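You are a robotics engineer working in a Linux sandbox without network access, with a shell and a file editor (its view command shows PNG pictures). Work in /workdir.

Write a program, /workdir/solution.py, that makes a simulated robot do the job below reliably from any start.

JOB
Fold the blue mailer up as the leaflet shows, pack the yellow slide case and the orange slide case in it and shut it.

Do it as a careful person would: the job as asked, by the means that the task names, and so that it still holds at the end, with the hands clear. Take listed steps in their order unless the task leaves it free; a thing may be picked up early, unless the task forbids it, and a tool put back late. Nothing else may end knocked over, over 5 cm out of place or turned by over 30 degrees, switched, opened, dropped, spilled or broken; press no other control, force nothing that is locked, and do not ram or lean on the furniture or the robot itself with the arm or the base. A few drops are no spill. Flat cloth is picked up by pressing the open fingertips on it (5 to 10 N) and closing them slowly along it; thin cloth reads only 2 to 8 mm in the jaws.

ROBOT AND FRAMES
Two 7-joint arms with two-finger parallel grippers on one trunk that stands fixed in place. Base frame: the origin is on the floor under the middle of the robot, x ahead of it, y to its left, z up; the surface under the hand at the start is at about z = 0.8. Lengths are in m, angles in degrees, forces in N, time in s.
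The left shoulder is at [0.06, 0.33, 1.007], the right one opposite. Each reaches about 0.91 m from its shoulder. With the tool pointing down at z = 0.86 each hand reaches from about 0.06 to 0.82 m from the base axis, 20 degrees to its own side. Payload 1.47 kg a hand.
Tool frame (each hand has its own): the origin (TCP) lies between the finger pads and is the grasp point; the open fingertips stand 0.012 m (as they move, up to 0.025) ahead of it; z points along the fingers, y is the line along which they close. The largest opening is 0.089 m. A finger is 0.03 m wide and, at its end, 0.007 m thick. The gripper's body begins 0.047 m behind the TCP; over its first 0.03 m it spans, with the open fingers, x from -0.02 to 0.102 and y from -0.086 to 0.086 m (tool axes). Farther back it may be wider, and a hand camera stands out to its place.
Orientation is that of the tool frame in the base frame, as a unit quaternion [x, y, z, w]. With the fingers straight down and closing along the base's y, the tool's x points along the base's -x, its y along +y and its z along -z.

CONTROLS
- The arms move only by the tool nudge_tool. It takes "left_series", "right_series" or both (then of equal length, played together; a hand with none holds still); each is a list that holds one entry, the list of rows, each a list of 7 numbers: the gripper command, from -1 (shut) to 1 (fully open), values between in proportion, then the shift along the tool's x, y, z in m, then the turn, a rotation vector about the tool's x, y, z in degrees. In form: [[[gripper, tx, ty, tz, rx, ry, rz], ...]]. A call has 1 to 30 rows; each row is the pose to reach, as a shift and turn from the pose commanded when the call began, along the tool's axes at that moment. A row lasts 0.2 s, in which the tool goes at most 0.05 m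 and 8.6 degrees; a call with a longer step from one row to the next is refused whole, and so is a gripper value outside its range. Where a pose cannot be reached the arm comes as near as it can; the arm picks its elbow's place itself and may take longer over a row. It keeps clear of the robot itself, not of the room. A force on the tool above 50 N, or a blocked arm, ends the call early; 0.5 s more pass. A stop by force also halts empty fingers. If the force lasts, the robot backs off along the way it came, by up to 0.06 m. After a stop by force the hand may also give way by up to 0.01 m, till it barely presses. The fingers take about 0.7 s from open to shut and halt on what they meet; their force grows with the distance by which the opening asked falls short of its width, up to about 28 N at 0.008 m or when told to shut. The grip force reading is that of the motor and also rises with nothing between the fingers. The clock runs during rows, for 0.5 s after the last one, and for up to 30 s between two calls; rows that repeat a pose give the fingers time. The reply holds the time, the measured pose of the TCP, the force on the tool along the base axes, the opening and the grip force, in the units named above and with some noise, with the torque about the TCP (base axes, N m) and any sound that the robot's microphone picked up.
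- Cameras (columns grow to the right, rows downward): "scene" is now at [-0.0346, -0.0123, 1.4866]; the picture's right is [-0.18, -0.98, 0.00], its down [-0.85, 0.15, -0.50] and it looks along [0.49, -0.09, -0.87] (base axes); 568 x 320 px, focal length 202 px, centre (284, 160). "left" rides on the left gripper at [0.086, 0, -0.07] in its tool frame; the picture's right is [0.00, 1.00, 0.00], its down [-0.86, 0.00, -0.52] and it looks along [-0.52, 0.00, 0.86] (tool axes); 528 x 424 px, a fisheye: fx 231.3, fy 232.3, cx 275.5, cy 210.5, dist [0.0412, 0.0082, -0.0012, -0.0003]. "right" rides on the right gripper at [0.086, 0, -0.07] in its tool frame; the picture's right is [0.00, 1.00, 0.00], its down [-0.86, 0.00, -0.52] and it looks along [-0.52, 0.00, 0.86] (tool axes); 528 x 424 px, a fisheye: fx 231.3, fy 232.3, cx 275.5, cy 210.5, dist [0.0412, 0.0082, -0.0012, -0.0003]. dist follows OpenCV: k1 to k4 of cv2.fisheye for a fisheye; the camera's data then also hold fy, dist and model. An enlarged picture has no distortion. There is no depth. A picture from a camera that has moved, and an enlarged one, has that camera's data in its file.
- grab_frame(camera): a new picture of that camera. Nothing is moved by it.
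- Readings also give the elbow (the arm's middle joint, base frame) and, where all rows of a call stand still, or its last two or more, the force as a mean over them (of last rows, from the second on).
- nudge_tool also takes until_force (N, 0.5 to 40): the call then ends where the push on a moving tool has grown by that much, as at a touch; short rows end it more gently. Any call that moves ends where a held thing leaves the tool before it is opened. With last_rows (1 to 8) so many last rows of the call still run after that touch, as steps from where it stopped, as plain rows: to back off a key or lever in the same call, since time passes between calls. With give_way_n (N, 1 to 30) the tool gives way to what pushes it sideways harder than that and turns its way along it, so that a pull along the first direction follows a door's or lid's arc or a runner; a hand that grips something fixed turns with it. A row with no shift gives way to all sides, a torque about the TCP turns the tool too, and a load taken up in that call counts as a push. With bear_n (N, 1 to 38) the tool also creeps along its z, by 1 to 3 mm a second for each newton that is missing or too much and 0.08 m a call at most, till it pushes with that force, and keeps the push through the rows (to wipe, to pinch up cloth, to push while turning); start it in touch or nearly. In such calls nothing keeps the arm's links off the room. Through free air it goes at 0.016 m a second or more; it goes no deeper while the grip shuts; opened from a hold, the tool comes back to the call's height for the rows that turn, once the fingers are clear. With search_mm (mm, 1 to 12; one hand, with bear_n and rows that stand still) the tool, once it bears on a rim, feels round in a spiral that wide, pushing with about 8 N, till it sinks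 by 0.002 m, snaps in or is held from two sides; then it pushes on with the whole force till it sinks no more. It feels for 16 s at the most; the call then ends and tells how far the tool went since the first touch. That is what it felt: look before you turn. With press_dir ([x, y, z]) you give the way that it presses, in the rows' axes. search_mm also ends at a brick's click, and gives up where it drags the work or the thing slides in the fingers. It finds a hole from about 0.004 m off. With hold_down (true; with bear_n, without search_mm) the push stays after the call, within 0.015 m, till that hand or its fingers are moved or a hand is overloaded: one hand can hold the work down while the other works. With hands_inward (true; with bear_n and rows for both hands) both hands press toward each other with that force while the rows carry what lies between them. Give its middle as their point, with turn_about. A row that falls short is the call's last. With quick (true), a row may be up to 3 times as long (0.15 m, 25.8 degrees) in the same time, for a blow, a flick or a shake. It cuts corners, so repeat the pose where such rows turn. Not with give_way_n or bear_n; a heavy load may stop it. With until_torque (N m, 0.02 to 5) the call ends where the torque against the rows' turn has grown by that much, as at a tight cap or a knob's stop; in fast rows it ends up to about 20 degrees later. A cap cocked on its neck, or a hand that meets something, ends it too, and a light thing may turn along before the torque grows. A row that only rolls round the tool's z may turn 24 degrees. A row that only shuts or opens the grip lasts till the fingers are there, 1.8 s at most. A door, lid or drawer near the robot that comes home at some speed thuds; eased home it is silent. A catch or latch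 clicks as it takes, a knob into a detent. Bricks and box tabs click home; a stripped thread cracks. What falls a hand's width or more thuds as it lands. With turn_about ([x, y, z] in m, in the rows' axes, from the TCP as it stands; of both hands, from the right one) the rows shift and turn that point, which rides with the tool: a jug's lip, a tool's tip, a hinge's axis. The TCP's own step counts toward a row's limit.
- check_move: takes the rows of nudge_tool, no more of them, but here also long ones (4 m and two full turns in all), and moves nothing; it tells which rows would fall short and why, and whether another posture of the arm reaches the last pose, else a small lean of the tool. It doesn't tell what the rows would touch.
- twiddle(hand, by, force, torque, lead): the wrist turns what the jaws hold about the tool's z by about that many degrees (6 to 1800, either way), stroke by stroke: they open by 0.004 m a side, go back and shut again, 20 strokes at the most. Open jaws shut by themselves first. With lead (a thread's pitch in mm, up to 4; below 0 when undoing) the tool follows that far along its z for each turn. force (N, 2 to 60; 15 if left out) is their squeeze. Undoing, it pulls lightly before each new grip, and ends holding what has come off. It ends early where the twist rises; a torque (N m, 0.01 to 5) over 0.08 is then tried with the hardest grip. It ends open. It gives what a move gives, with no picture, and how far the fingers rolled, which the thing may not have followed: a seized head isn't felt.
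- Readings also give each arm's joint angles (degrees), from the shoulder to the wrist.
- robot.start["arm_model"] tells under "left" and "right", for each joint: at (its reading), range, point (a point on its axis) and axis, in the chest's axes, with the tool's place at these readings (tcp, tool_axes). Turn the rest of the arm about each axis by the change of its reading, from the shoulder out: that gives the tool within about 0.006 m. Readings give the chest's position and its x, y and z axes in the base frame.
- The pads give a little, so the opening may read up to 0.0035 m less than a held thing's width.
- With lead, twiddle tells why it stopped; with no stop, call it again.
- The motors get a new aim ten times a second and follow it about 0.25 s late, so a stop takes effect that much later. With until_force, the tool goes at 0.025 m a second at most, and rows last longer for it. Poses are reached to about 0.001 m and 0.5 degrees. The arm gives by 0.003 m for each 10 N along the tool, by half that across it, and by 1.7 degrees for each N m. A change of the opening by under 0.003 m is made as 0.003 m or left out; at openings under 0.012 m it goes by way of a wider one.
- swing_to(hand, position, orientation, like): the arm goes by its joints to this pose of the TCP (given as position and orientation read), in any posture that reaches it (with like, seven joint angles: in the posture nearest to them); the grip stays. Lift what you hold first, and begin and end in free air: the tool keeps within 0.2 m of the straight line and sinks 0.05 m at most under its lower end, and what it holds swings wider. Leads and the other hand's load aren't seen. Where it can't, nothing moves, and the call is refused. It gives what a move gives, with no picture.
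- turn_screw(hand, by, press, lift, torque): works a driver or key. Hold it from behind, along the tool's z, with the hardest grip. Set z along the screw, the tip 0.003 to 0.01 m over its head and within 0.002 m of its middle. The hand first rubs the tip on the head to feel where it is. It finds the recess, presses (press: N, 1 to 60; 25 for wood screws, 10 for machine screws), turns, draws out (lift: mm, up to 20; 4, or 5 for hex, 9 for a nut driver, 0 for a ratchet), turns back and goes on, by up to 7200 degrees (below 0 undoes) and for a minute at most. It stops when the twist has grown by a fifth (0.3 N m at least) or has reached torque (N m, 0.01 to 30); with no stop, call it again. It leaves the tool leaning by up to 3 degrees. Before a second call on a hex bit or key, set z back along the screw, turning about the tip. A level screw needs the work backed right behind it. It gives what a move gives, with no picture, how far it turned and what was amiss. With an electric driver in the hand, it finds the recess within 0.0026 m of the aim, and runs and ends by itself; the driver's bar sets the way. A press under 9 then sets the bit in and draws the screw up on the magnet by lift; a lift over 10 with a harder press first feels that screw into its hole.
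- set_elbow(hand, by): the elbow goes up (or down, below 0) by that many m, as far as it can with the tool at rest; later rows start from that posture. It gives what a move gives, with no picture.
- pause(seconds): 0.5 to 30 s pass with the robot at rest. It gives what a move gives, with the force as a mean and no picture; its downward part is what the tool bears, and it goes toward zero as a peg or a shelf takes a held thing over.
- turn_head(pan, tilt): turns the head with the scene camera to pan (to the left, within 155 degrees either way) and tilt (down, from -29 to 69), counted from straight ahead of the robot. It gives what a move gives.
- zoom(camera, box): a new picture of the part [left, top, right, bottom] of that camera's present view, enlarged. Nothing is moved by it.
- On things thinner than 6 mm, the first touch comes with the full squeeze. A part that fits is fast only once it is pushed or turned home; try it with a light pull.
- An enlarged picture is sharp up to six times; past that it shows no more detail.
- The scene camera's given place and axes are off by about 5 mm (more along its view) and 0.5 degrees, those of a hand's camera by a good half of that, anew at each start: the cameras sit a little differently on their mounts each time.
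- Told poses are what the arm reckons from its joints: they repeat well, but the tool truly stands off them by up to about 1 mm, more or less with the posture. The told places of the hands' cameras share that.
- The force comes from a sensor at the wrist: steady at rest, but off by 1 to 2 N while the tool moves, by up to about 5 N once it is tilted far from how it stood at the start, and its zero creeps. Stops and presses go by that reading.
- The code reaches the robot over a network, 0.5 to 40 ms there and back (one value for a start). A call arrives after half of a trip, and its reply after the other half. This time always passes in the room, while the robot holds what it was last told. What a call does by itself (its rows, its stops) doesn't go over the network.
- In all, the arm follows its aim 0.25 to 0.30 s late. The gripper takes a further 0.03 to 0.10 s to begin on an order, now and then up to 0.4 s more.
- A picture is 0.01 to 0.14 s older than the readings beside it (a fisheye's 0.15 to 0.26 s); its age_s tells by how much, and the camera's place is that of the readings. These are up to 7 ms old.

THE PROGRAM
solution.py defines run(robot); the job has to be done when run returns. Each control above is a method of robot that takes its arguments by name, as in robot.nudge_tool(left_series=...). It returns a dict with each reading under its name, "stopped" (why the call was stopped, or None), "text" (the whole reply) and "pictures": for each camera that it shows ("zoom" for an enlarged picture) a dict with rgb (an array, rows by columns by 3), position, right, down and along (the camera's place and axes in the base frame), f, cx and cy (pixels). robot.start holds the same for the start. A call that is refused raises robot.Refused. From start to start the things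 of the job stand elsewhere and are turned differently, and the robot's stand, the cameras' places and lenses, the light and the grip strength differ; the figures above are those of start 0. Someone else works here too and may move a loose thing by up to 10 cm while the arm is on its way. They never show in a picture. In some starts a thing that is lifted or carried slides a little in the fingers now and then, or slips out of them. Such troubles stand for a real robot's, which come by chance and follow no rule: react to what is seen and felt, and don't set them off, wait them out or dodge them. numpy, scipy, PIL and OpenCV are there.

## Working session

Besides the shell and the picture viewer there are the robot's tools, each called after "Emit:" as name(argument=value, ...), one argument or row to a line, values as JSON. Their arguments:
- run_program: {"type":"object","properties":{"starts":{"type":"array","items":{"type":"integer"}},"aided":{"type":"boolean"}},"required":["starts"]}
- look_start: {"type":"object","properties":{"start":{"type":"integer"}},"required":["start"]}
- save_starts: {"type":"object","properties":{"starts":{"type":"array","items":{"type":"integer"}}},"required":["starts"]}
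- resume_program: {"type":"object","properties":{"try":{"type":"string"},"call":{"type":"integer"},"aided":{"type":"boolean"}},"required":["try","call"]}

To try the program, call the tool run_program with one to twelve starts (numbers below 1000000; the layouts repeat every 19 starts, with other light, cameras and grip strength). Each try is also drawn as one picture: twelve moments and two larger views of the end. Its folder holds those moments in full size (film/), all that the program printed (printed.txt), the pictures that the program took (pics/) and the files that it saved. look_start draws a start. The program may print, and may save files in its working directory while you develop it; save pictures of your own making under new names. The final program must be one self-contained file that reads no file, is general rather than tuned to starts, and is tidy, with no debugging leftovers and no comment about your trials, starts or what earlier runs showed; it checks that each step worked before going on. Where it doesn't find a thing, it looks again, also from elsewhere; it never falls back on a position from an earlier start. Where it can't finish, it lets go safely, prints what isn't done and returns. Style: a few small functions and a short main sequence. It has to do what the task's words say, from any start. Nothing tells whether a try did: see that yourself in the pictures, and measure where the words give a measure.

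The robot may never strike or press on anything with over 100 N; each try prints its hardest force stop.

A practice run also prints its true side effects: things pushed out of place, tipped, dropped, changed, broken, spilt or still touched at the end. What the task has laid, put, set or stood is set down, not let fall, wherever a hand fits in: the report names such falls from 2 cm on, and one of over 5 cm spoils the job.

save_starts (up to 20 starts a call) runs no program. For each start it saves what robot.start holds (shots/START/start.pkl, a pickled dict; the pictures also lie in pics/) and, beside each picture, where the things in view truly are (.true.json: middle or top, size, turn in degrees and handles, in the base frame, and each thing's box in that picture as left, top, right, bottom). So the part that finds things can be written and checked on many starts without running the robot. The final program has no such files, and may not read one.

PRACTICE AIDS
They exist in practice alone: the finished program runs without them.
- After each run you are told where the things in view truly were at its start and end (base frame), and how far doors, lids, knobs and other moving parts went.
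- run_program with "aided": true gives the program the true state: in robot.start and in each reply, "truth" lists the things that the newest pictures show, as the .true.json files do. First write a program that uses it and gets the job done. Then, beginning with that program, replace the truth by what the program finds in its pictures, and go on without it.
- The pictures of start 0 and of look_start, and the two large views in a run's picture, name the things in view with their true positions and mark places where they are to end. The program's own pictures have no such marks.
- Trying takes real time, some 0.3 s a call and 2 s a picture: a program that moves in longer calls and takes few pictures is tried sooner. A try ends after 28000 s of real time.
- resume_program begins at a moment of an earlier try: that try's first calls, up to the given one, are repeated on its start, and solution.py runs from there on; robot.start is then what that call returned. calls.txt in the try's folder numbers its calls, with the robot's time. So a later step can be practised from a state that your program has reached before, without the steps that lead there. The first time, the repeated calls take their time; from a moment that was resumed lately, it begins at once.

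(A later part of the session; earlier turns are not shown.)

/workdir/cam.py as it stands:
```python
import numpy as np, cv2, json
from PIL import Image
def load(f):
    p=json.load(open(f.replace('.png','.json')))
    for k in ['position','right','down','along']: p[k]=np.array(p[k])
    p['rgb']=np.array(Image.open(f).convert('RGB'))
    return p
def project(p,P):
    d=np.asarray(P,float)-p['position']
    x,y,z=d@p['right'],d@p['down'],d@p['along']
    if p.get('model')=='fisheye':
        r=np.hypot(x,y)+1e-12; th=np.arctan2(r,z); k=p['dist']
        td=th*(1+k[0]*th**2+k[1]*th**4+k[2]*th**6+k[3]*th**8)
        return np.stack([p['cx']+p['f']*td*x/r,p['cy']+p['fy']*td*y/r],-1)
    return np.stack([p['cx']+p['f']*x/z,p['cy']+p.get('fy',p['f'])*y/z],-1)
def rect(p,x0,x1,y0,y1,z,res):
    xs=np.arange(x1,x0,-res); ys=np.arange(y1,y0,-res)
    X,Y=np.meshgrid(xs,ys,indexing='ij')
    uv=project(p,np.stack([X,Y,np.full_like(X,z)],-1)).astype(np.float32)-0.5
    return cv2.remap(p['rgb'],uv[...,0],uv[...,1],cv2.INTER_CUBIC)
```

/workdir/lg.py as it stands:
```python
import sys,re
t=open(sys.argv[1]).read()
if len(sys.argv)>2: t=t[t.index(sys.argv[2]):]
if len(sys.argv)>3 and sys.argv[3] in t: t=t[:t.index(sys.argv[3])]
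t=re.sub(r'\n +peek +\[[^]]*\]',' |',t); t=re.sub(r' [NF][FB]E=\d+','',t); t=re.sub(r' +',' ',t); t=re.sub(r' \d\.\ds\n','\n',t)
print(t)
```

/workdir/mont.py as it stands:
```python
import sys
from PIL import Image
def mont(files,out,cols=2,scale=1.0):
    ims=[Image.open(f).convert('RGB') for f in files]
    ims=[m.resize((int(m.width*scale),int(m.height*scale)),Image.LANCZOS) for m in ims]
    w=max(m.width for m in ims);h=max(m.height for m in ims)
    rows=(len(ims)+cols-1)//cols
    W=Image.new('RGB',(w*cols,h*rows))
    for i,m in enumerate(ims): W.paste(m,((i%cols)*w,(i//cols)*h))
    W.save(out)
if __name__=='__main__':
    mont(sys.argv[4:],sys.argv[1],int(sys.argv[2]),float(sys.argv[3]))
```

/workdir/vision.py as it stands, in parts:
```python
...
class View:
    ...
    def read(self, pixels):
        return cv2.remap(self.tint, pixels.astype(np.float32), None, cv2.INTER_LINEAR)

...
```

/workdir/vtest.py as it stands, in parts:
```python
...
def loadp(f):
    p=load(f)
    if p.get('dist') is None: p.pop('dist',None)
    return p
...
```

View /workdir/runs/053_start171/film.png

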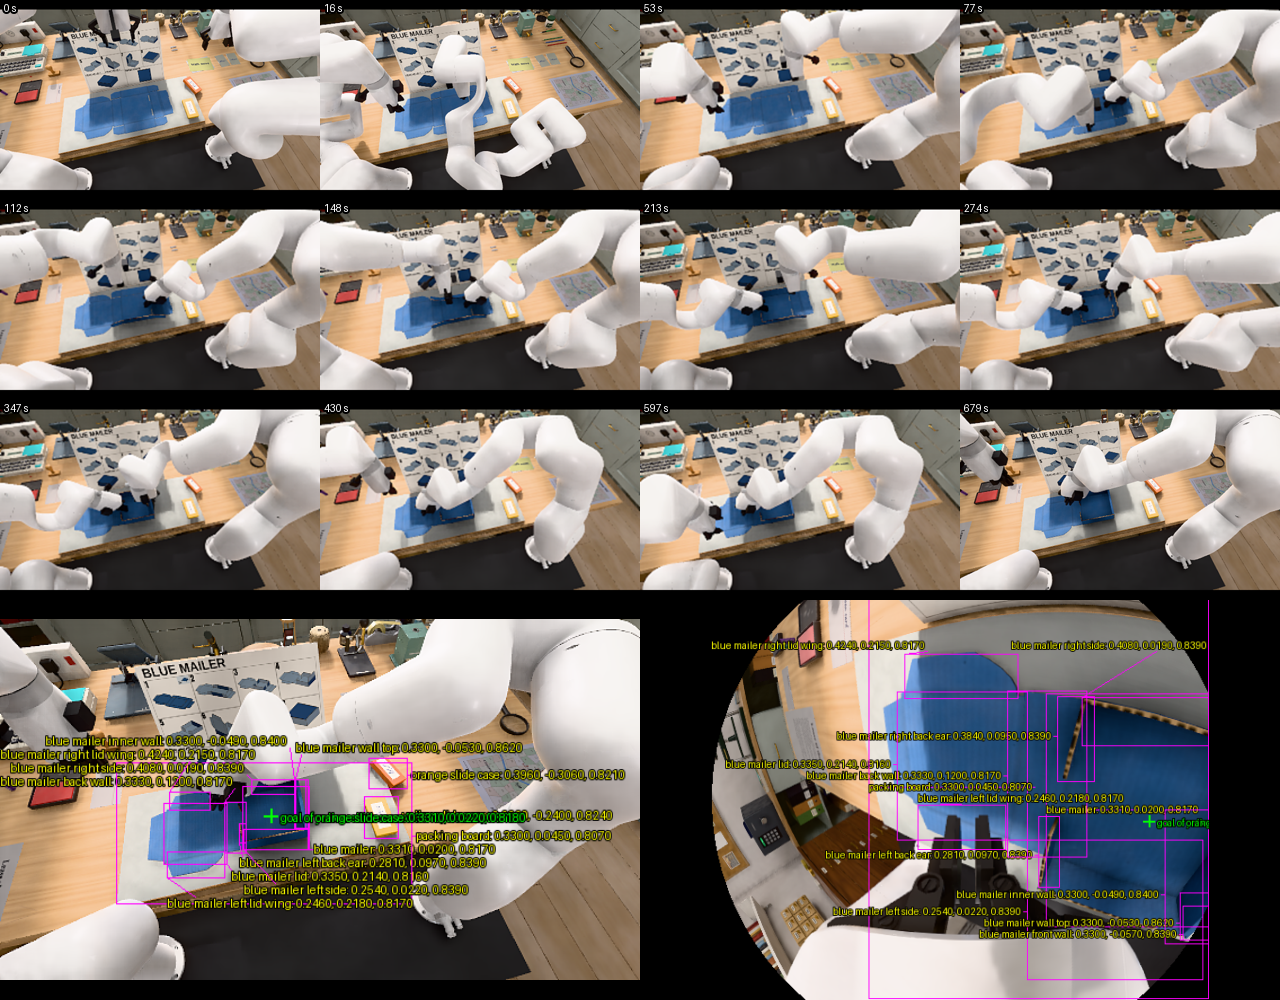

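```bash
cd /workdir && cat > t14.py <<'E'
exec(open('vtest.py').read())
d=sys.argv[1]; lo,hi=int(sys.argv[2]),int(sys.argv[3])
for f in sorted(glob.glob(d+'/pics/*.png')):
    n=int(f.split('/')[-1][:3])
    if not lo<=n<=hi or 'scene' in f: continue
    p=loadp(f); ty=np.array(p['right']); tz=0.86*np.array(p['along'])-0.52*np.array(p['down']); tz/=np.linalg.norm(tz); tx=np.cross(ty,tz)
    tcp=1000*np.array(p['position'])-86*tx+70*tz
    print(f.split('/')[-1],tcp.round(1),'yaw',np.degrees(np.arctan2(-tx[1],-tx[0])).round(1),'tz',tz.round(2))
E
python t14.py runs/053_start171 150 410; awk '$1>=204 && $1<=275' runs/053_start171/calls.txt | awk '{printf "%s:%s%s ",$1,$2,substr($4,1,1)}'; echo; python t14.py runs/053_start166 280 490;  awk '$1>=280' runs/053_start166/calls.txt | awk '{printf "%s:%s%s ",$1,$2,substr($4,1,1)}'
```

```text
159_right.png [331.1 -64.8 949.5] yaw 89.8 tz [ 0.01  0.   -1.  ]
174_right.png [330.6 -33.3 949.8] yaw 89.3 tz [ 0. -0. -1.]
177_right.png [400.4 -33.7 949.1] yaw 89.3 tz [ 0. -0. -1.]
191_right.png [ 329.5 -103.   949.3] yaw 89.5 tz [-0. -0. -1.]
194_right.png [ 399.5 -104.3  949.6] yaw 89.5 tz [-0. -0. -1.]
209_right.png [ 329.3 -101.5  949.5] yaw 89.3 tz [-0. -0. -1.]
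212_right.png [ 399.7 -102.1  949.2] yaw 89.3 tz [-0. -0. -1.]
234_right.png [330.3 -10.7 949.4] yaw 179.2 tz [-0. -0. -1.]
237_right.png [329.3 -80.5 949.9] yaw 179.2 tz [-0. -0. -1.]
250_left.png [346.8 308.1 948.1] yaw -91.4 tz [ 0.  0. -1.]
261_left.png [346.5 307.9 948.3] yaw -91.4 tz [ 0.  0. -1.]
284_left.png [336.2 278.  949.6] yaw -90.7 tz [-0.  0. -1.]
288_left.png [406.6 277.1 949.3] yaw -90.7 tz [-0.  0. -1.]
312_left.png [336.9 277.4 949.3] yaw -91.2 tz [ 0.  0. -1.]
315_left.png [407.1 276.5 948.7] yaw -91.2 tz [ 0.  0. -1.]
340_left.png [337.7 277.9 949.1] yaw -91.2 tz [ 0.    0.01 -1.  ]
343_left.png [407.8 276.7 949.1] yaw -91.2 tz [ 0.  0. -1.]
366_left.png [337.  277.5 948.3] yaw -91.2 tz [-0. -0. -1.]
369_left.png [407.3 276.3 948.2] yaw -91.2 tz [-0. -0. -1.]
393_left.png [337.6 278.6 949.1] yaw -91.3 tz [-0. -0. -1.]
396_left.png [408.2 277.5 948.5] yaw -91.3 tz [-0. -0. -1.]
204:366.3n 205:368.7n 206:369.6n 207:370.4n 208:371.1n 209:371.9n 210:373.3n 211:374.4n 212:375.4n 213:379.7n 214:380.9n 215:380.9g 216:385.2n 217:387.0n 218:388.2n 219:389.3n 220:390.3n 221:391.2n 222:392.0n 223:392.8n 224:393.5n 225:393.5g 226:398.3n 227:400.0n 228:401.0n 229:402.5n 230:403.5n 231:404.5n 232:406.4n 233:408.2n 234:409.3n 235:410.9n 236:411.9n 237:412.8n 238:414.8n 239:416.5n 240:420.9n 241:421.9n 242:422.8n 243:423.8p 244:425.6n 245:427.3n 246:428.5n 247:428.5g 248:429.9n 249:431.0n 250:431.0g 251:437.5n 252:439.3n 253:440.2n 254:441.8n 255:442.8n 256:443.7n 257:445.7n 258:447.4n 259:448.6n 260:450.1n 261:451.1n 262:452.1n 263:454.0n 264:455.8n 265:460.1n 266:461.1n 267:462.1n 268:462.8n 269:463.8p 270:465.6n 271:467.4n 272:468.5n 273:468.5g 274:469.9n 275:471.1n 
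283_left.png [337.5 240.8 948.3] yaw -92.9 tz [ 0. -0. -1.]
293_left.png [337.3 240.9 948.3] yaw -92.9 tz [ 0. -0. -1.]
304_right.png [328.6  50.1 949.1] yaw 177.1 tz [ 0. -0. -1.]
307_right.png [325.6 -19.1 949. ] yaw 177.1 tz [-0. -0. -1.]
311_right.png [327.4  38.2 949.2] yaw 177.1 tz [ 0. -0. -1.]
314_right.png [324.1 -31.4 949. ] yaw 177.1 tz [ 0. -0. -1.]
317_right.png [ 315.4 -211.6 1002.2] yaw 177.3 tz [ 0.   -0.01 -1.  ]
320_right.png [ 251.7 -240.   913.8] yaw -114.0 tz [ 0. -0. -1.]
326_right.png [321.8 -86.5 910.5] yaw 177.3 tz [ 0. -0. -1.]
335_right.png [327.5  38.  948.8] yaw 177.3 tz [ 0. -0. -1.]
338_right.png [327.5  38.  948.8] yaw 177.3 tz [ 0. -0. -1.]
341_right.png [324.5 -31.8 949.2] yaw 177.3 tz [ 0. -0. -1.]
344_right.png [ 342.2 -216.3 1002.7] yaw -178.1 tz [ 0. -0. -1.]
347_right.png [392.  139.1 913. ] yaw 90.1 tz [ 0. -0. -1.]
351_right.png [ 338.8 -116.5 1002.3] yaw -178.1 tz [ 0.01 -0.   -1.  ]
354_right.png [346.9  95.4 938.1] yaw -156.0 tz [ 0. -0. -1.]
357_right.png [ 307.  -347.3 1003.3] yaw -177.9 tz [ 0. -0. -1.]
360_right.png [ 403.5 -243.8 1002.7] yaw -177.9 tz [ 0. -0. -1.]
363_right.png [372.1 132.  913.5] yaw -120.0 tz [ 0. -0. -1.]
366_right.png [ 280.4 -168.1 1002.7] yaw -177.9 tz [ 0.01 -0.   -1.  ]
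369_right.png [358.4 115.3 937.4] yaw -144.2 tz [ 0. -0. -1.]
372_right.png [ 335.7  -26.4 1002. ] yaw -177.8 tz [ 0.01 -0.   -1.  ]
376_right.png [325.6  87.8 962.6] yaw -168.3 tz [ 0.01 -0.   -1.  ]
383_right.png [333.2  33.4 948.8] yaw -177.9 tz [ 0.01 -0.01 -1.  ]
386_right.png [335.5 -36.2 949.5] yaw -177.9 tz [ 0. -0. -1.]
389_right.png [ 339.1 -216.  1002.5] yaw -178.3 tz [ 0. -0. -1.]
392_right.png [371.5 108.  913.1] yaw -150.0 tz [ 0. -0. -1.]
396_right.png [ 336.5 -116.  1002.3] yaw -178.4 tz [ 0.01 -0.01 -1.  ]
399_right.png [351.   95.7 937.6] yaw -168.3 tz [ 0.   -0.01 -1.  ]
402_right.png [ 302.6 -346.8 1003.3] yaw -178.5 tz [ 0. -0. -1.]
405_right.png [ 399.6 -244.1 1003.2] yaw -178.5 tz [ 0. -0. -1.]
408_right.png [363.9 115.5 913. ] yaw -126.2 tz [ 0. -0. -1.]
411_right.png [ 277.4 -167.6 1002.7] yaw -178.2 tz [ 0.01 -0.01 -1.  ]
414_right.png [359.1 115.8 937.4] yaw -144.1 tz [ 0. -0. -1.]
417_right.png [ 333.7  -25.4 1002.1] yaw -178.2 tz [-0.   -0.01 -1.  ]
420_right.png [325.8  88.3 963.2] yaw -167.9 tz [ 0. -0. -1.]
427_right.png [335.6 -91.3 910. ] yaw -178.4 tz [ 0. -0. -1.]
435_right.png [332.2  32.8 949.3] yaw -178.2 tz [ 0. -0. -1.]
438_right.png [332.2  32.8 949.3] yaw -178.2 tz [ 0. -0. -1.]
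441_right.png [333.9 -37.2 949.5] yaw -178.2 tz [ 0. -0. -1.]
445_right.png [ 280.2 -249.  1002. ] yaw 177.2 tz [-0.  0. -1.]
448_right.png [327.9  83.4 914.3] yaw -156.0 tz [ 0.    0.01 -1.  ]
451_right.png [ 285.4 -149.  1002.2] yaw 177.4 tz [ 0.  0. -1.]
454_right.png [302.7  67.  939. ] yaw -168.1 tz [-0.  0. -1.]
457_right.png [ 233.8 -377.3 1001.8] yaw 177.5 tz [-0.  0. -1.]
460_right.png [ 338.7 -281.6 1001.5] yaw 177.5 tz [-0.  0. -1.]
463_right.png [320.1  79.4 914.1] yaw -149.8 tz [-0.  0. -1.]
466_right.png [ 222.4 -196.  1002. ] yaw 177.4 tz [-0. -0. -1.]
469_right.png [311.1  74.6 938.6] yaw 179.9 tz [-0. -0. -1.]
473_right.png [ 289.5  -59.4 1002.2] yaw 177.1 tz [ 0. -0. -1.]
476_right.png [277.6  58.7 964. ] yaw 179.9 tz [ 0.  0. -1.]
482_right.png [ 286.2 -123.9  910. ] yaw 177.1 tz [ 0.  0. -1.]
490_right.png [291.8   1.  949.2] yaw 177.2 tz [-0. -0. -1.]
280:522.7n 281:524.2n 282:526.2n 283:528.5n 284:528.5g 285:530.3n 286:532.9n 287:534.2n 288:535.8n 289:536.9n 290:538.5n 291:539.6n 292:539.6g 293:541.1n 294:542.2n 295:542.2g 296:543.6n 297:544.8n 298:544.8g 299:550.3n 300:551.5n 301:551.5g 302:554.8n 303:556.1n 304:556.1g 305:560.0n 306:561.2n 307:561.2g 308:563.5n 309:564.6n 310:564.7g 311:568.6n 312:569.8n 313:569.8g 314:571.8n 315:573.0n 316:573.0g 317:576.2n 318:577.6n 319:577.6g 320:581.0n 321:582.1n 322:582.1g 323:584.8n 324:586.0n 325:586.0g 326:588.6n 327:589.7n 328:589.7g 329:591.6n 330:592.8n 331:592.8g 332:595.3n 333:596.6n 334:602.8n 335:604.1n 336:606.5n 337:607.7n 338:607.7g 339:609.0n 340:610.2n 341:610.2g 342:615.3n 343:616.5n 344:616.5g 345:619.4n 346:620.7n 347:620.7g 348:623.7n 349:624.8n 350:624.8g 351:627.1n 352:628.3n 353:628.3g 354:632.4n 355:633.5n 356:633.5g 357:635.4n 358:636.6n 359:636.6g 360:639.6n 361:641.0n 362:641.0g 363:644.3n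 364:645.5n 365:645.5g 366:648.2n 367:649.3n 368:649.3g 369:651.9n 370:653.1n 371:653.1g 372:655.0n 373:656.1n 374:656.1g 375:658.6n 376:660.0n 377:666.1n 378:668.2n 379:670.4n 380:670.4g 381:672.2n 382:674.7n 383:675.8n 384:677.6n 385:678.8n 386:680.7n 387:681.8n 388:681.8g 389:683.3n 390:684.4n 391:684.4g 392:685.8n 393:687.0n 394:687.0g 395:693.4n 396:694.5n 397:694.5g 398:697.6n 399:698.9n 400:698.9g 401:701.8n 402:703.0n 403:703.0g 404:705.4n 405:706.6n 406:706.6g 407:710.4n 408:711.6n 409:711.6g 410:713.5n 411:714.6n 412:714.6g 413:717.8n 414:719.2n 415:719.2g 416:722.6n 417:723.8n 418:723.8g 419:726.6n 420:727.7n 421:727.8g 422:730.1n 423:731.2n 424:731.2g 425:733.1n 426:734.3n 427:734.3g 428:736.8n 429:738.2n 430:744.4n 431:747.1n 432:749.4n 433:749.4g 434:751.2n 435:753.8n 436:754.8n 437:756.1n 438:757.3n 439:758.9n 440:760.0n 441:760.0g 442:761.4n 443:762.6n 444:762.6g 445:764.0n 446:765.1n 447:765.1g 448:771.4n 449:772.5n 450:772.5g 451:775.8n 452:777.2n 453:777.2g 454:780.5n 455:781.6n 456:781.6g 457:784.1n 458:785.3n 459:785.3g 460:790.2n 461:791.0n 462:791.0g 463:792.8n 464:794.6n 465:794.6g 466:798.1n 467:799.5n 468:799.5g 469:803.5n 470:804.7n 471:804.7g 472:807.6n 473:808.7n 474:808.7g 475:811.2n 476:812.4n 477:812.4g 478:814.5n 479:815.6n 480:815.6g 481:817.1n 482:819.0n 
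```

View /workdir/runs/053_start166/film.png

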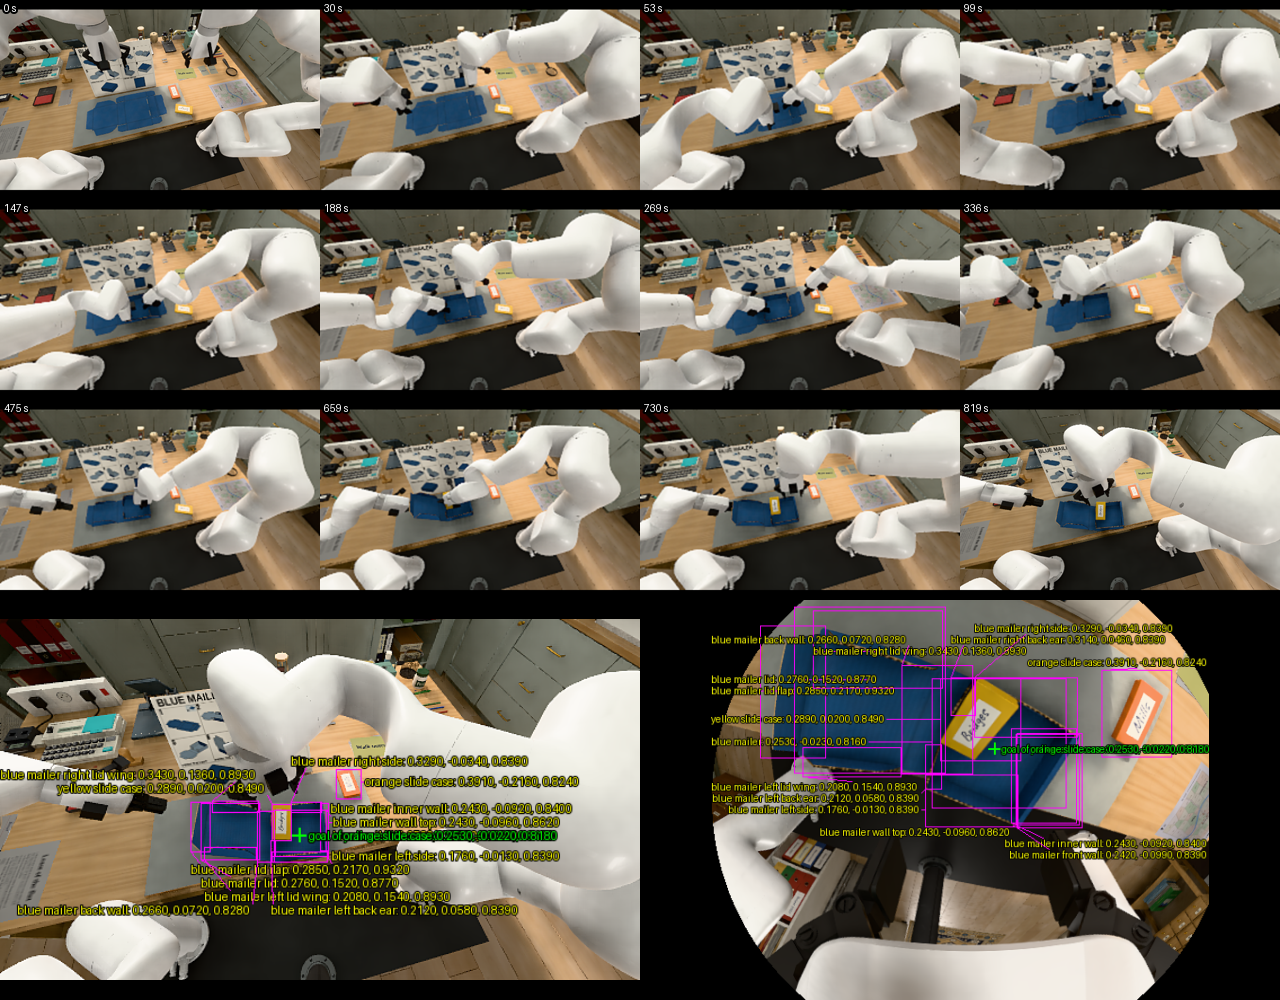

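```bash
cd /workdir && python mont.py pics/a.png 3 0.75 runs/053_start166/pics/{320,326,335,344,376,427}_right.png
```

```text
(no output)
```

View /workdir/pics/a.png

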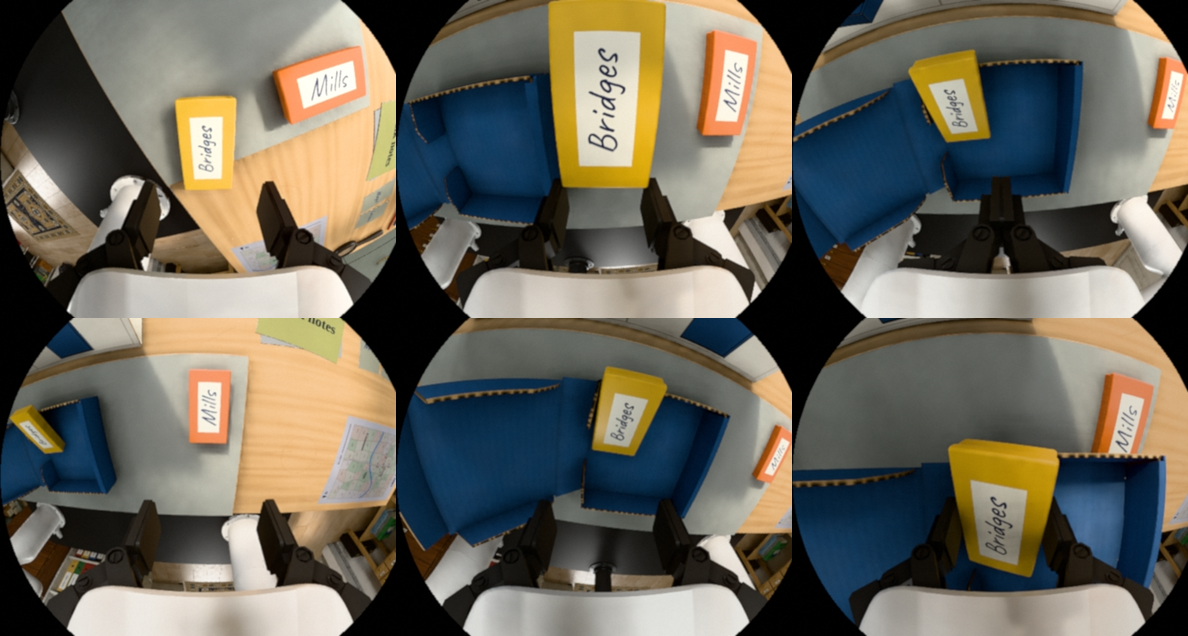

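```bash
cd /workdir && for d in runs/052_* runs/048_* runs/042_*; do echo -n "${d:5} "; grep -m2 " crease_top " $d/log.txt | cut -c1-200 | awk '{printf "%s %s | ",$4,$5; if ($7=="STOP") printf "%s", $0}'; grep "^mount" $d/log.txt | sed 's/.*\[/[/'; done; grep -n -B8 -A8 STOP runs/048_start115/log.txt | cut -c1-260 | head -60
```

```text
052_start133 [331.   18.8 814.   -0.1]
052_start134 e=0.1,0.4,0.5 F=0.2,-1.9,-0.6 | e=0.5,3.3,8.1 F=-0.7,1.3,10.1 | [316.4 115.2 814.8   0.4]
052_start135 e=-0.0,-0.1,0.3 F=-0.1,-2.1,-1.0 | e=0.7,3.9,8.9 F=-0.1,1.4,9.7 | [473.6 166.9 814.5   0.3]
052_start138 e=-1.2,-0.5,-0.2 F=-1.2,-1.7,-1.0 | e=0.8,3.8,8.0 F=-2.8,1.6,11.0 | [320.5  49.9 814.8  -0.3]
052_start140 e=-0.1,0.2,0.6 F=-0.2,-2.0,-1.1 | e=1.3,3.5,7.8 F=-1.5,0.7,9.4 | [330.1  66.8 813.6   0.2]
052_start142 e=-0.7,-0.3,0.2 F=0.0,-1.8,-0.1 | e=-0.0,3.5,9.6 F=-1.8,1.9,11.3 | [380.3 167.5 814.2  -0.1]
052_start144 e=-0.2,-0.7,0.8 F=0.3,-1.8,-0.7 | e=0.7,2.3,7.4 F=-0.4,0.9,10.6 | [326.4 126.6 814.7  -0.2]
052_start146 e=-0.5,-0.7,-1.0 F=-0.8,-2.4,-3.6 | e=1.0,3.7,7.8 F=-1.6,0.4,9.6 | [430.   70.5 814.7  -0.1]
052_start147 e=-0.4,0.3,0.5 F=-0.4,-2.1,-1.0 | e=1.4,3.1,6.8 F=-1.4,0.8,10.1 | [320.2  40.9 814.2   0.7]
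052_start148 e=-1.2,-1.1,-1.7 F=-0.1,-1.9,-3.5 | e=0.4,3.5,8.8 F=-1.1,1.6,11.4 | [330.7 118.5 815.   -0.1]
052_start150 e=0.0,-0.3,0.2 F=-0.1,-1.8,-1.2 | e=0.5,3.1,7.6 F=-0.9,1.4,9.9 | [319.3 106.4 814.3  -0.4]
052_start153 e=-0.6,-0.3,0.4 F=-0.7,-2.0,-1.1 | e=1.0,3.3,8.3 F=-0.4,1.1,9.3 | [317.2 114.6 814.2   0.2]
048_start115 e=0.0,0.0,0.0 F=0.5,-1.1,-1.0 |     278.4 crease_top r e=0.0,0.0,0.0 F=0.5,-1.1,-1.0 g=0.0/23 STOPe=1.7,2.7,8.7 F=-1.9,-2.7,15.2 | [317.2 113.6 814.6  -0. ]
048_start119 e=-1.0,-0.6,-1.2 F=0.3,-2.3,-3.5 | e=0.1,3.8,7.2 F=-1.1,0.9,9.3 | [320.5  52.2 814.4  -0.4]
042_start57 e=-0.4,-0.1,0.2 F=-0.3,-1.4,-0.4 | e=0.8,3.1,6.8 F=-1.3,0.5,11.0 | [330.   19.  814.9   0.1]
042_start58 e=0.3,0.1,0.6 F=0.9,-1.2,-0.3 | e=0.6,3.7,7.3 F=-1.0,0.9,10.4 | [317.5 115.3 814.    0. ]
042_start59 e=0.8,-0.1,0.2 F=0.3,-1.4,-0.5 | e=1.6,3.7,10.0 F=-1.0,1.2,11.9 | [473.3 165.9 814.5   0.4]
042_start60 e=-0.7,-0.6,0.5 F=-0.1,-1.2,-0.5 | e=0.4,3.3,8.3 F=-0.8,0.4,10.4 | [367.7  97.9 814.    0.6]
042_start61 e=-0.3,-0.7,0.1 F=-0.2,-1.2,-1.1 | e=0.7,2.8,7.9 F=-0.1,0.1,9.9 | [380.7 168.1 815.1   0. ]
042_start63 e=-0.1,-0.3,-0.2 F=-0.3,-1.2,-0.9 | e=0.9,2.4,8.8 F=-1.0,0.9,10.1 | [379.4 218.8 814.5   0. ]
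042_start65 e=-0.5,0.0,0.0 F=0.8,-1.6,0.7 | e=-0.4,4.2,8.1 F=-0.7,0.4,11.1 | [379.7 117.5 814.5   0.2]
042_start66 e=-0.6,-1.3,0.6 F=-0.6,-1.0,0.4 | e=0.9,3.0,8.9 F=-0.4,1.0,10.6 | [380.  169.8 814.2  -0. ]
042_start70 e=-0.9,-0.0,0.6 F=0.2,-1.2,-0.1 | e=0.9,3.5,7.7 F=-0.9,0.5,10.8 | [429.1  68.4 814.4   0.1]
042_start72 e=-0.6,-1.3,-0.1 F=0.4,-1.3,-0.5 | e=0.1,2.8,7.4 F=-1.9,0.8,10.0 | [330.7 118.2 813.9   0. ]
042_start74 e=-0.7,-0.6,-0.1 F=-0.1,-1.5,-0.7 | e=1.1,2.9,7.7 F=-0.3,0.6,10.8 | [317.5 107.5 814.4  -0.1]
042_start75 e=-0.1,-0.2,0.1 F=-0.1,-1.0,-0.7 | e=1.0,3.0,7.7 F=-0.4,0.2,9.2 | [481.1 168.4 814.4  -0.1]
1-== find the blank 0.0 [  85  -33  -49  119  -24   85 -137] [  58  -23  -19  109   -7   92 -141]
2-    SWING left [  3.   0.   0. 154.   0.  76. -66.] [-4.5, -43.9, 0.0, 156.1, 0.1, 67.8, -94.7] 5.0
3-    SWING left [-12.   0.   0. 154.   0.  77.  57.] [-5.1, -43.9, 0.5, 156.1, 0.5, 67.9, 85.0] 15.5
4:    23.4 find_blank r e=0.0,0.0,0.0 F=0.3,-0.1,0.3 g=0.0/22 STOP
5-mount [-2.06  1.13 -4.19  0.04  0.19 -0.28] [-0.36 -2.09  2.87  0.06  0.01 -0.29] cast [1.01 1.01 0.98] [0.98 1.02 1.  ] [317.2 113.6 814.6  -0. ]
6-== make room for the fingers 23.4 [ -5 -44   1 156   1  68  85] [ 44  12  13 125  -4  44 150]
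7-   sv1 t=30 [104, 90] [ 0.3  0.2 -0. ]   3.6s
8-== fold the sides up 29.8 [ -5 -44   1 156   1  68  85] [ 37   1   8 119   0  60 136]
9-   sv2 t=39 [130] [ 0.8 -3.1 -0. ]   3.4s
10-    46.3 press r e=0.1,0.1,2.2 F=-1.8,-2.0,5.6 g=0.0/22 
11-    47.5 press r e=0.8,0.5,9.8 F=-3.8,-5.7,19.6 g=0.0/22 
12-    48.4 press r e=2.3,2.1,15.0 F=-4.1,-5.6,27.9 g=0.0/23 
--
63-    242.4 pry r e=-0.5,-0.1,3.2 F=-2.1,-1.0,6.7 g=45.6/1 
64-    244.0 pry r e=0.1,-3.0,1.0 F=-0.1,-8.5,5.1 g=46.8/4 
65-    245.0 pry r e=0.0,-6.0,0.6 F=-1.0,-13.4,7.3 g=47.5/8 
66-    246.9 pry r e=-0.2,-5.6,0.7 F=-1.0,-12.1,7.1 g=47.5/7 
67-    249.1 pry r e=-0.3,-0.4,0.8 F=0.2,0.2,0.3 g=44.9/0 
68-    254.3 raise_front r e=0.1,-0.3,0.6 F=0.3,-1.6,0.9 g=45.1/1 
69-    256.3 raise_front r e=0.1,-0.1,0.6 F=0.4,0.3,-0.2 g=44.9/0 
70-   sv10 t=264 [106, 99] [ 1.   1.4 -0.5] FRW=27/29 IW=16/11  5.4s
71:    278.4 crease_top r e=0.0,0.0,0.0 F=0.5,-1.1,-1.0 g=0.0/23 STOP
72-      peek  [316. 127.   0.] FFE=86 NFE=86 FRW=73
73-    284.4 crease_top r e=1.7,2.7,8.7 F=-1.9,-2.7,15.2 g=0.0/23 
74-      peek  [317. 128.   0.] FFE=106 NFE=105 FRW=92 WT=23 IW=24
75-    286.3 crease_top r e=2.7,1.7,9.3 F=-0.9,-3.6,16.3 g=0.0/22 
76-      peek  [317. 128.   0.] FS=82 NS=81 FFE=123 NFE=120 FRW=94 WT=32 IW=18
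77-    288.1 crease_top r e=2.9,3.1,12.0 F=-1.7,-3.9,20.1 g=0.0/23 
78-      peek  [317. 128.   0.] FS=81 NS=78 FFE=136 NFE=125 FRW=95 WT=35 IW=17
79-    297.1 straddle_front r e=-0.2,-0.1,0.3 F=-0.8,-1.6,1.7 g=64.8/0 
```

```bash
cd /workdir && python mont.py pics/a.png 3 0.8 runs/053_start171/pics/{174,191,194,209,212}_right.png runs/053_start171/pics/284_left.png
```

```text
(no output)
```

View /workdir/pics/a.png

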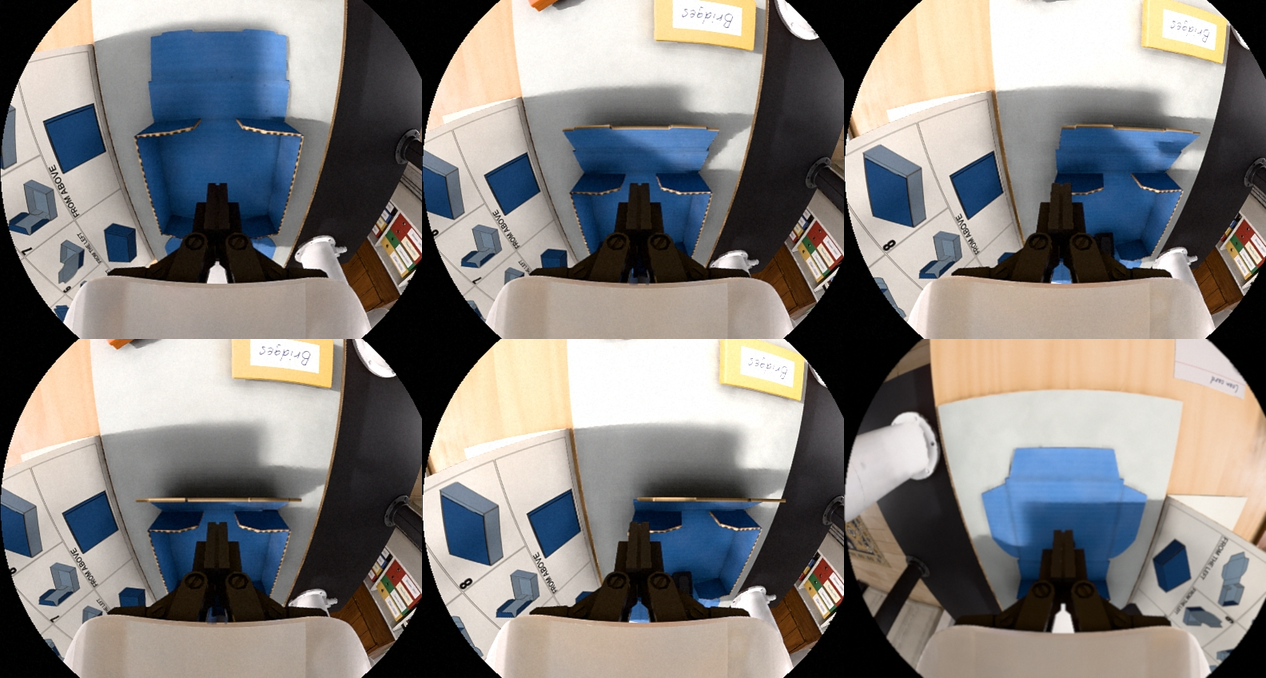

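```bash
cd /workdir && sed -n 44,62p runs/048_start115/log.txt | cut -c1-200; for s in 138 140 153; do echo $s; python lg.py runs/052_start$s/log.txt "fold the wings" "raise the back" | head -36 | cut -c1-170; done
```

```text
    147.8 fold_ear l e=-0.4,-0.2,0.2 F=0.4,0.3,0.0 g=0.0/23 
    153.9 fold_ear l e=0.2,0.1,-0.3 F=-0.2,0.1,-0.5 g=0.0/23 
    161.9 fold_ear l e=0.4,-0.0,0.1 F=-0.1,0.2,-0.1 g=0.0/23 
    168.0 fold_ear l e=0.3,-0.2,0.2 F=0.1,-0.2,0.3 g=0.0/22 
   sv6 t=174 [143, 121] [ 1.3 -5.3 -0.2] NBE=85/86 FBE=85/85  4.1s
   BAD PLACE
    179.7 ease_off r e=0.5,-0.8,-0.4 F=-0.3,-0.1,-0.4 g=0.0/23 
   sv7 t=185 [105] [ 0.2 -0.3 -0.3]   2.7s
    192.2 press l e=0.5,-0.3,2.7 F=-4.4,0.8,9.2 g=0.0/22 
    193.4 press l e=2.3,-0.1,9.3 F=-8.5,-0.2,26.7 g=0.0/23 
    194.4 press l e=5.7,0.1,11.5 F=-4.8,-0.1,29.5 g=0.0/22 
    195.2 press l e=7.5,0.1,12.5 F=-1.3,-1.6,29.9 g=0.0/22 
   sv8 t=195 [109] [ 0.5 -0.3 -0.3]   3.0s
    205.5 fold_ear r e=-0.3,0.2,-0.0 F=0.2,-0.8,0.2 g=0.0/22 
    211.6 fold_ear r e=0.1,-0.5,-0.0 F=-0.2,0.2,0.1 g=0.0/23 
    219.6 fold_ear r e=-0.0,-0.0,-0.0 F=-0.4,-0.6,0.4 g=0.0/23 
    225.7 fold_ear r e=0.5,-0.2,0.8 F=0.0,-0.1,-0.2 g=0.0/23 
   sv9 t=232 [148, 117] [ 0.4 -0.  -0.4] NFE=85/85 FFE=85/85  4.5s
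== roll and lock the front wall 231.6 [ 49 -31 -40 170  33  29 -17] [ 34  10  18 109  -3  62 143]
138
fold the wings and the tuck 322.1 [ 76 -28 -51 167 38 17 -11] [ 48 -6 3 138 0 48 51]
 323.6 press l e=2.8,-0.6,2.8 F=2.9,-0.6,4.3 g=0.0/22 
 324.4 press l e=1.6,-0.3,3.9 F=-0.1,-0.4,8.4 g=0.0/22 
 326.1 drag l e=-3.1,-0.7,3.4 F=-9.5,0.3,14.0 g=0.0/22 
 327.2 ease_off l e=-0.5,0.8,0.1 F=0.1,-0.3,0.1 g=0.0/22 
 328.2 ease_off l e=0.0,0.1,0.5 F=-0.2,-0.2,0.3 g=0.0/23 
 sv12 t=334 [63] [ 0.7 -2.1 0.1]
 MOVED [-14. -0. 0. -2.]
 342.1 press r e=-0.7,-0.4,2.6 F=-1.5,-2.6,5.1 g=0.0/23 
 343.3 press r e=0.1,0.8,10.2 F=-4.2,-6.2,15.5 g=0.0/23 
 344.4 press r e=1.7,2.5,16.7 F=-3.1,-5.3,22.3 g=0.0/23 
 345.4 press r e=2.8,3.9,20.7 F=-2.2,-4.8,26.7 g=0.0/23 
 346.1 press r e=3.6,5.4,22.8 F=-2.1,-3.9,28.9 g=0.0/22 
 sv13 t=346 [65] [ 0.1 -2.3 0.1]
 355.9 pry l e=0.6,0.6,2.9 F=-1.5,-2.0,7.8 g=45.6/2 
 357.4 pry l e=-4.0,0.8,0.7 F=-11.9,2.7,7.2 g=47.3/7 
 358.7 pry l e=-4.5,0.7,0.4 F=-15.5,4.2,9.0 g=48.3/9 
 360.6 pry l e=-5.1,1.1,-1.8 F=-14.1,4.5,3.4 g=47.7/8 
 362.4 pry l e=0.2,0.5,0.2 F=0.0,0.3,-0.2 g=45.1/0 
 366.7 fold l e=1.1,0.4,2.1 F=-1.3,-1.6,4.4 g=45.6/0 
 367.5 settle l e=1.5,0.7,1.6 F=-1.1,0.1,4.6 g=45.6/0 
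 375.7 fold l e=0.4,0.4,0.5 F=0.1,0.4,-0.4 g=45.1/0 
 sv14 t=382 [74, 65] [ 0.4 -1.9 0.1] NW=102/102
 390.6 pry l e=1.1,-0.0,2.4 F=0.5,0.9,5.2 g=45.1/1 
 392.1 pry l e=3.7,0.1,1.5 F=6.7,0.8,1.7 g=46.0/4 
 393.1 pry l e=5.6,0.9,2.1 F=11.6,-0.6,-0.5 g=46.8/6 
 393.8 pry l e=6.2,1.0,2.6 F=13.1,0.5,0.2 g=47.3/6 
 395.7 pry l e=6.4,1.3,2.8 F=11.6,1.6,2.1 g=47.3/6 
 397.5 pry l e=-0.6,-0.0,-0.0 F=-0.3,-0.2,-0.2 g=44.7/0 
 401.8 fold l e=1.2,-0.2,2.5 F=0.7,-0.5,3.9 g=45.1/1 
 402.5 settle l e=1.1,-0.6,2.1 F=1.0,-0.2,4.4 g=45.1/1 
 410.8 fold l e=-0.7,-0.2,0.3 F=-0.2,-0.2,-0.3 g=44.7/0 
 sv15 t=416 [67, 72] [-0.2 -2.1 -0.2] FW=105/102
 427.9 pry l e=0.6,1.0,2.7 F=-1.2,1.2,6.6 g=45.1/1 
 429.4 pry l e=1.0,6.1,1.0 F=-2.3,13.2,2.0 g=47.3/7 
 431.4 pry l e=1.0,4.9,2.1 F=-1.4,11.3,5.5 g=47.3/6 
140
fold the wings and the tuck 318.1 [ 28 -18 -4 164 64 34 -31] [ 49 -2 2 134 0 48 50]
 319.4 press l e=4.5,-1.0,4.9 F=4.9,-0.7,7.3 g=0.0/21 
 320.1 press l e=2.6,-0.8,5.0 F=2.0,-0.3,8.4 g=0.0/20 
 321.5 drag l e=-1.7,-0.5,4.5 F=-8.2,-0.1,13.4 g=0.0/21 
 322.6 ease_off l e=-0.1,0.6,0.3 F=0.1,0.4,-0.2 g=0.0/21 
 323.6 ease_off l e=-0.5,0.1,-0.6 F=0.2,0.2,0.2 g=0.0/20 
 sv12 t=329 [67] [ 1.8 -2.1 0.3]
 MOVED [-10. 0. 0. 0.]
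 336.5 press r e=-0.3,-0.1,2.2 F=-0.6,-1.8,4.2 g=0.0/21 
 337.8 press r e=0.3,0.9,10.0 F=-2.5,-5.5,14.2 g=0.0/20 
 338.9 press r e=1.2,2.3,17.0 F=-3.6,-7.2,24.2 g=0.0/21 
 339.9 press r e=2.6,4.4,20.2 F=-2.7,-4.7,26.5 g=0.0/21 
 340.6 press r e=3.5,5.6,22.7 F=-2.3,-3.4,28.4 g=0.0/21 
 sv13 t=341 [67] [ 1.1 -2.3 0.3]
 349.4 pry l e=-0.3,0.1,3.7 F=-2.7,-0.3,11.6 g=46.0/3 
 350.9 pry l e=-4.4,-0.0,0.7 F=-11.6,2.9,7.0 g=47.3/6 
 351.8 pry l e=-5.5,-0.0,0.7 F=-15.4,4.1,9.2 g=48.0/9 
 353.8 pry l e=-5.3,0.1,-1.4 F=-13.9,2.8,3.0 g=47.5/8 
 355.5 pry l e=-0.8,-0.3,-0.3 F=-0.4,0.0,-0.1 g=44.9/0 
 360.4 fold l e=-1.0,-0.2,1.2 F=-3.7,0.7,5.7 g=45.1/2 
 361.1 settle l e=-1.7,-0.3,2.2 F=-5.7,-1.1,9.9 g=45.6/3 
 361.9 settle l e=-2.4,-0.4,3.1 F=-6.0,-1.2,10.5 g=45.6/3 
 370.1 fold l e=-0.4,0.1,-0.1 F=0.2,0.0,0.4 g=44.4/0 
 sv14 t=376 [65, 73] [ 0.4 -1.8 0.4] NW=104/103
 384.2 pry l e=1.1,-0.4,3.3 F=1.1,-0.8,6.5 g=45.1/2 
 385.8 pry l e=3.8,0.1,1.5 F=8.9,-0.8,0.8 g=46.4/5 
 386.7 pry l e=5.3,1.1,1.2 F=11.7,0.2,0.6 g=46.8/6 
 387.5 pry l e=5.5,1.9,1.6 F=12.6,0.4,-0.1 g=46.8/6 
 388.2 pry l e=6.0,2.1,1.5 F=13.5,1.3,0.1 g=47.3/6 
 390.1 pry l e=6.2,2.2,2.7 F=12.0,1.3,1.9 g=46.8/6 
 391.9 pry l e=-0.3,-0.1,-0.8 F=0.2,0.1,-0.1 g=44.9/0 
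 396.2 fold l e=0.9,0.1,2.2 F=1.7,-1.2,4.8 g=45.1/1 
 397.0 settle l e=1.0,0.3,2.9 F=1.6,1.0,5.2 g=45.1/1 
 405.2 fold l e=-0.1,0.2,0.1 F=0.6,-0.5,-0.2 g=44.9/0 
 sv15 t=411 [72, 72] [ 0.5 -1.2 0.4] FW=104/102
 421.4 pry l e=0.4,1.3,3.1 F=-1.3,1.7,8.1 g=45.6/2 
153
fold the wings and the tuck 316.4 [ 48 -30 -38 171 35 29 -18] [ 36 3 20 127 -2 50 57]
 317.7 press l e=4.1,0.2,3.8 F=4.0,0.3,6.3 g=0.0/19 
 318.4 press l e=2.6,0.1,4.0 F=-0.4,1.0,9.4 g=0.0/20 
 320.2 drag l e=-2.3,-0.7,3.7 F=-9.6,0.5,14.1 g=0.0/19 
 321.3 ease_off l e=0.7,0.3,0.6 F=0.2,0.1,0.1 g=0.0/19 
 322.2 ease_off l e=1.0,0.3,0.5 F=0.2,0.1,0.1 g=0.0/20 
 sv12 t=328 [63] [ 0.1 -1. 0.4]
 MOVED [-17. -0. 0. -3.]
 335.0 press r e=-0.6,0.4,3.0 F=-0.9,-1.5,4.0 g=0.0/22 
 336.4 press r e=-0.1,0.4,10.8 F=-2.1,-5.5,14.4 g=0.0/22 
 337.5 press r e=0.7,2.0,17.8 F=-3.0,-8.4,23.1 g=0.0/23 
 338.4 press r e=1.7,4.4,21.2 F=-2.5,-4.9,26.2 g=0.0/22 
 339.3 press r e=2.6,5.8,23.5 F=-0.7,-2.8,27.2 g=0.0/23 
 sv13 t=339 [64] [ 0.3 -0.6 0.4]
 347.5 pry l e=0.2,0.0,3.1 F=-2.3,-0.8,9.9 g=46.0/2 
 349.0 pry l e=-3.5,-0.1,1.0 F=-12.3,2.9,6.0 g=47.7/7 
 349.7 pry l e=-4.4,-0.2,0.9 F=-14.6,4.0,7.8 g=48.1/8 
 351.7 pry l e=-4.3,0.2,-0.6 F=-13.2,3.2,3.7 g=47.7/8 
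 353.4 pry l e=0.3,-0.3,0.6 F=0.3,-0.1,-0.1 g=45.1/0 
 357.7 fold l e=0.1,-0.5,2.2 F=-0.8,-0.2,4.5 g=45.6/0 
 358.4 settle l e=0.3,-0.8,2.2 F=-2.8,-2.2,6.7 g=46.0/1 
 366.7 fold l e=0.1,-0.5,0.6 F=0.5,-0.3,-0.3 g=45.1/0 
 sv14 t=372 [60, 69] [ 0.7 -0.5 -0.3] NW=102/102
 380.9 pry l e=1.7,-0.0,2.9 F=0.9,1.3,5.4 g=45.6/2 
 382.4 pry l e=3.7,-0.6,1.3 F=6.8,-0.7,2.2 g=46.4/3 
 383.3 pry l e=5.3,0.7,2.0 F=10.9,0.4,0.7 g=47.3/5 
 384.1 pry l e=5.9,1.1,2.3 F=12.5,0.2,0.4 g=47.7/6 
 384.8 pry l e=6.6,1.3,2.7 F=13.5,1.2,0.3 g=47.7/7 
 386.7 pry l e=6.3,1.4,2.8 F=12.9,2.1,2.4 g=47.7/7 
 388.5 pry l e=0.2,0.5,0.3 F=0.2,0.2,0.0 g=45.1/0 
 392.8 fold l e=1.9,-0.6,2.5 F=1.7,-1.3,5.1 g=46.0/1 
 393.7 settle l e=1.5,-1.0,3.1 F=1.6,-2.4,5.1 g=45.6/1 
 402.0 fold l e=0.3,0.0,-0.3 F=-0.1,-0.1,0.0 g=45.1/0 
 sv15 t=407 [58, 79] [-0.9 -0.5 -0.4] FW=103/102
 418.1 pry l e=-0.2,0.7,2.8 F=-1.6,1.3,6.8 g=46.0/1 
 419.6 pry l e=0.6,4.9,1.3 F=-2.4,10.3,3.9 g=47.3/5 
```

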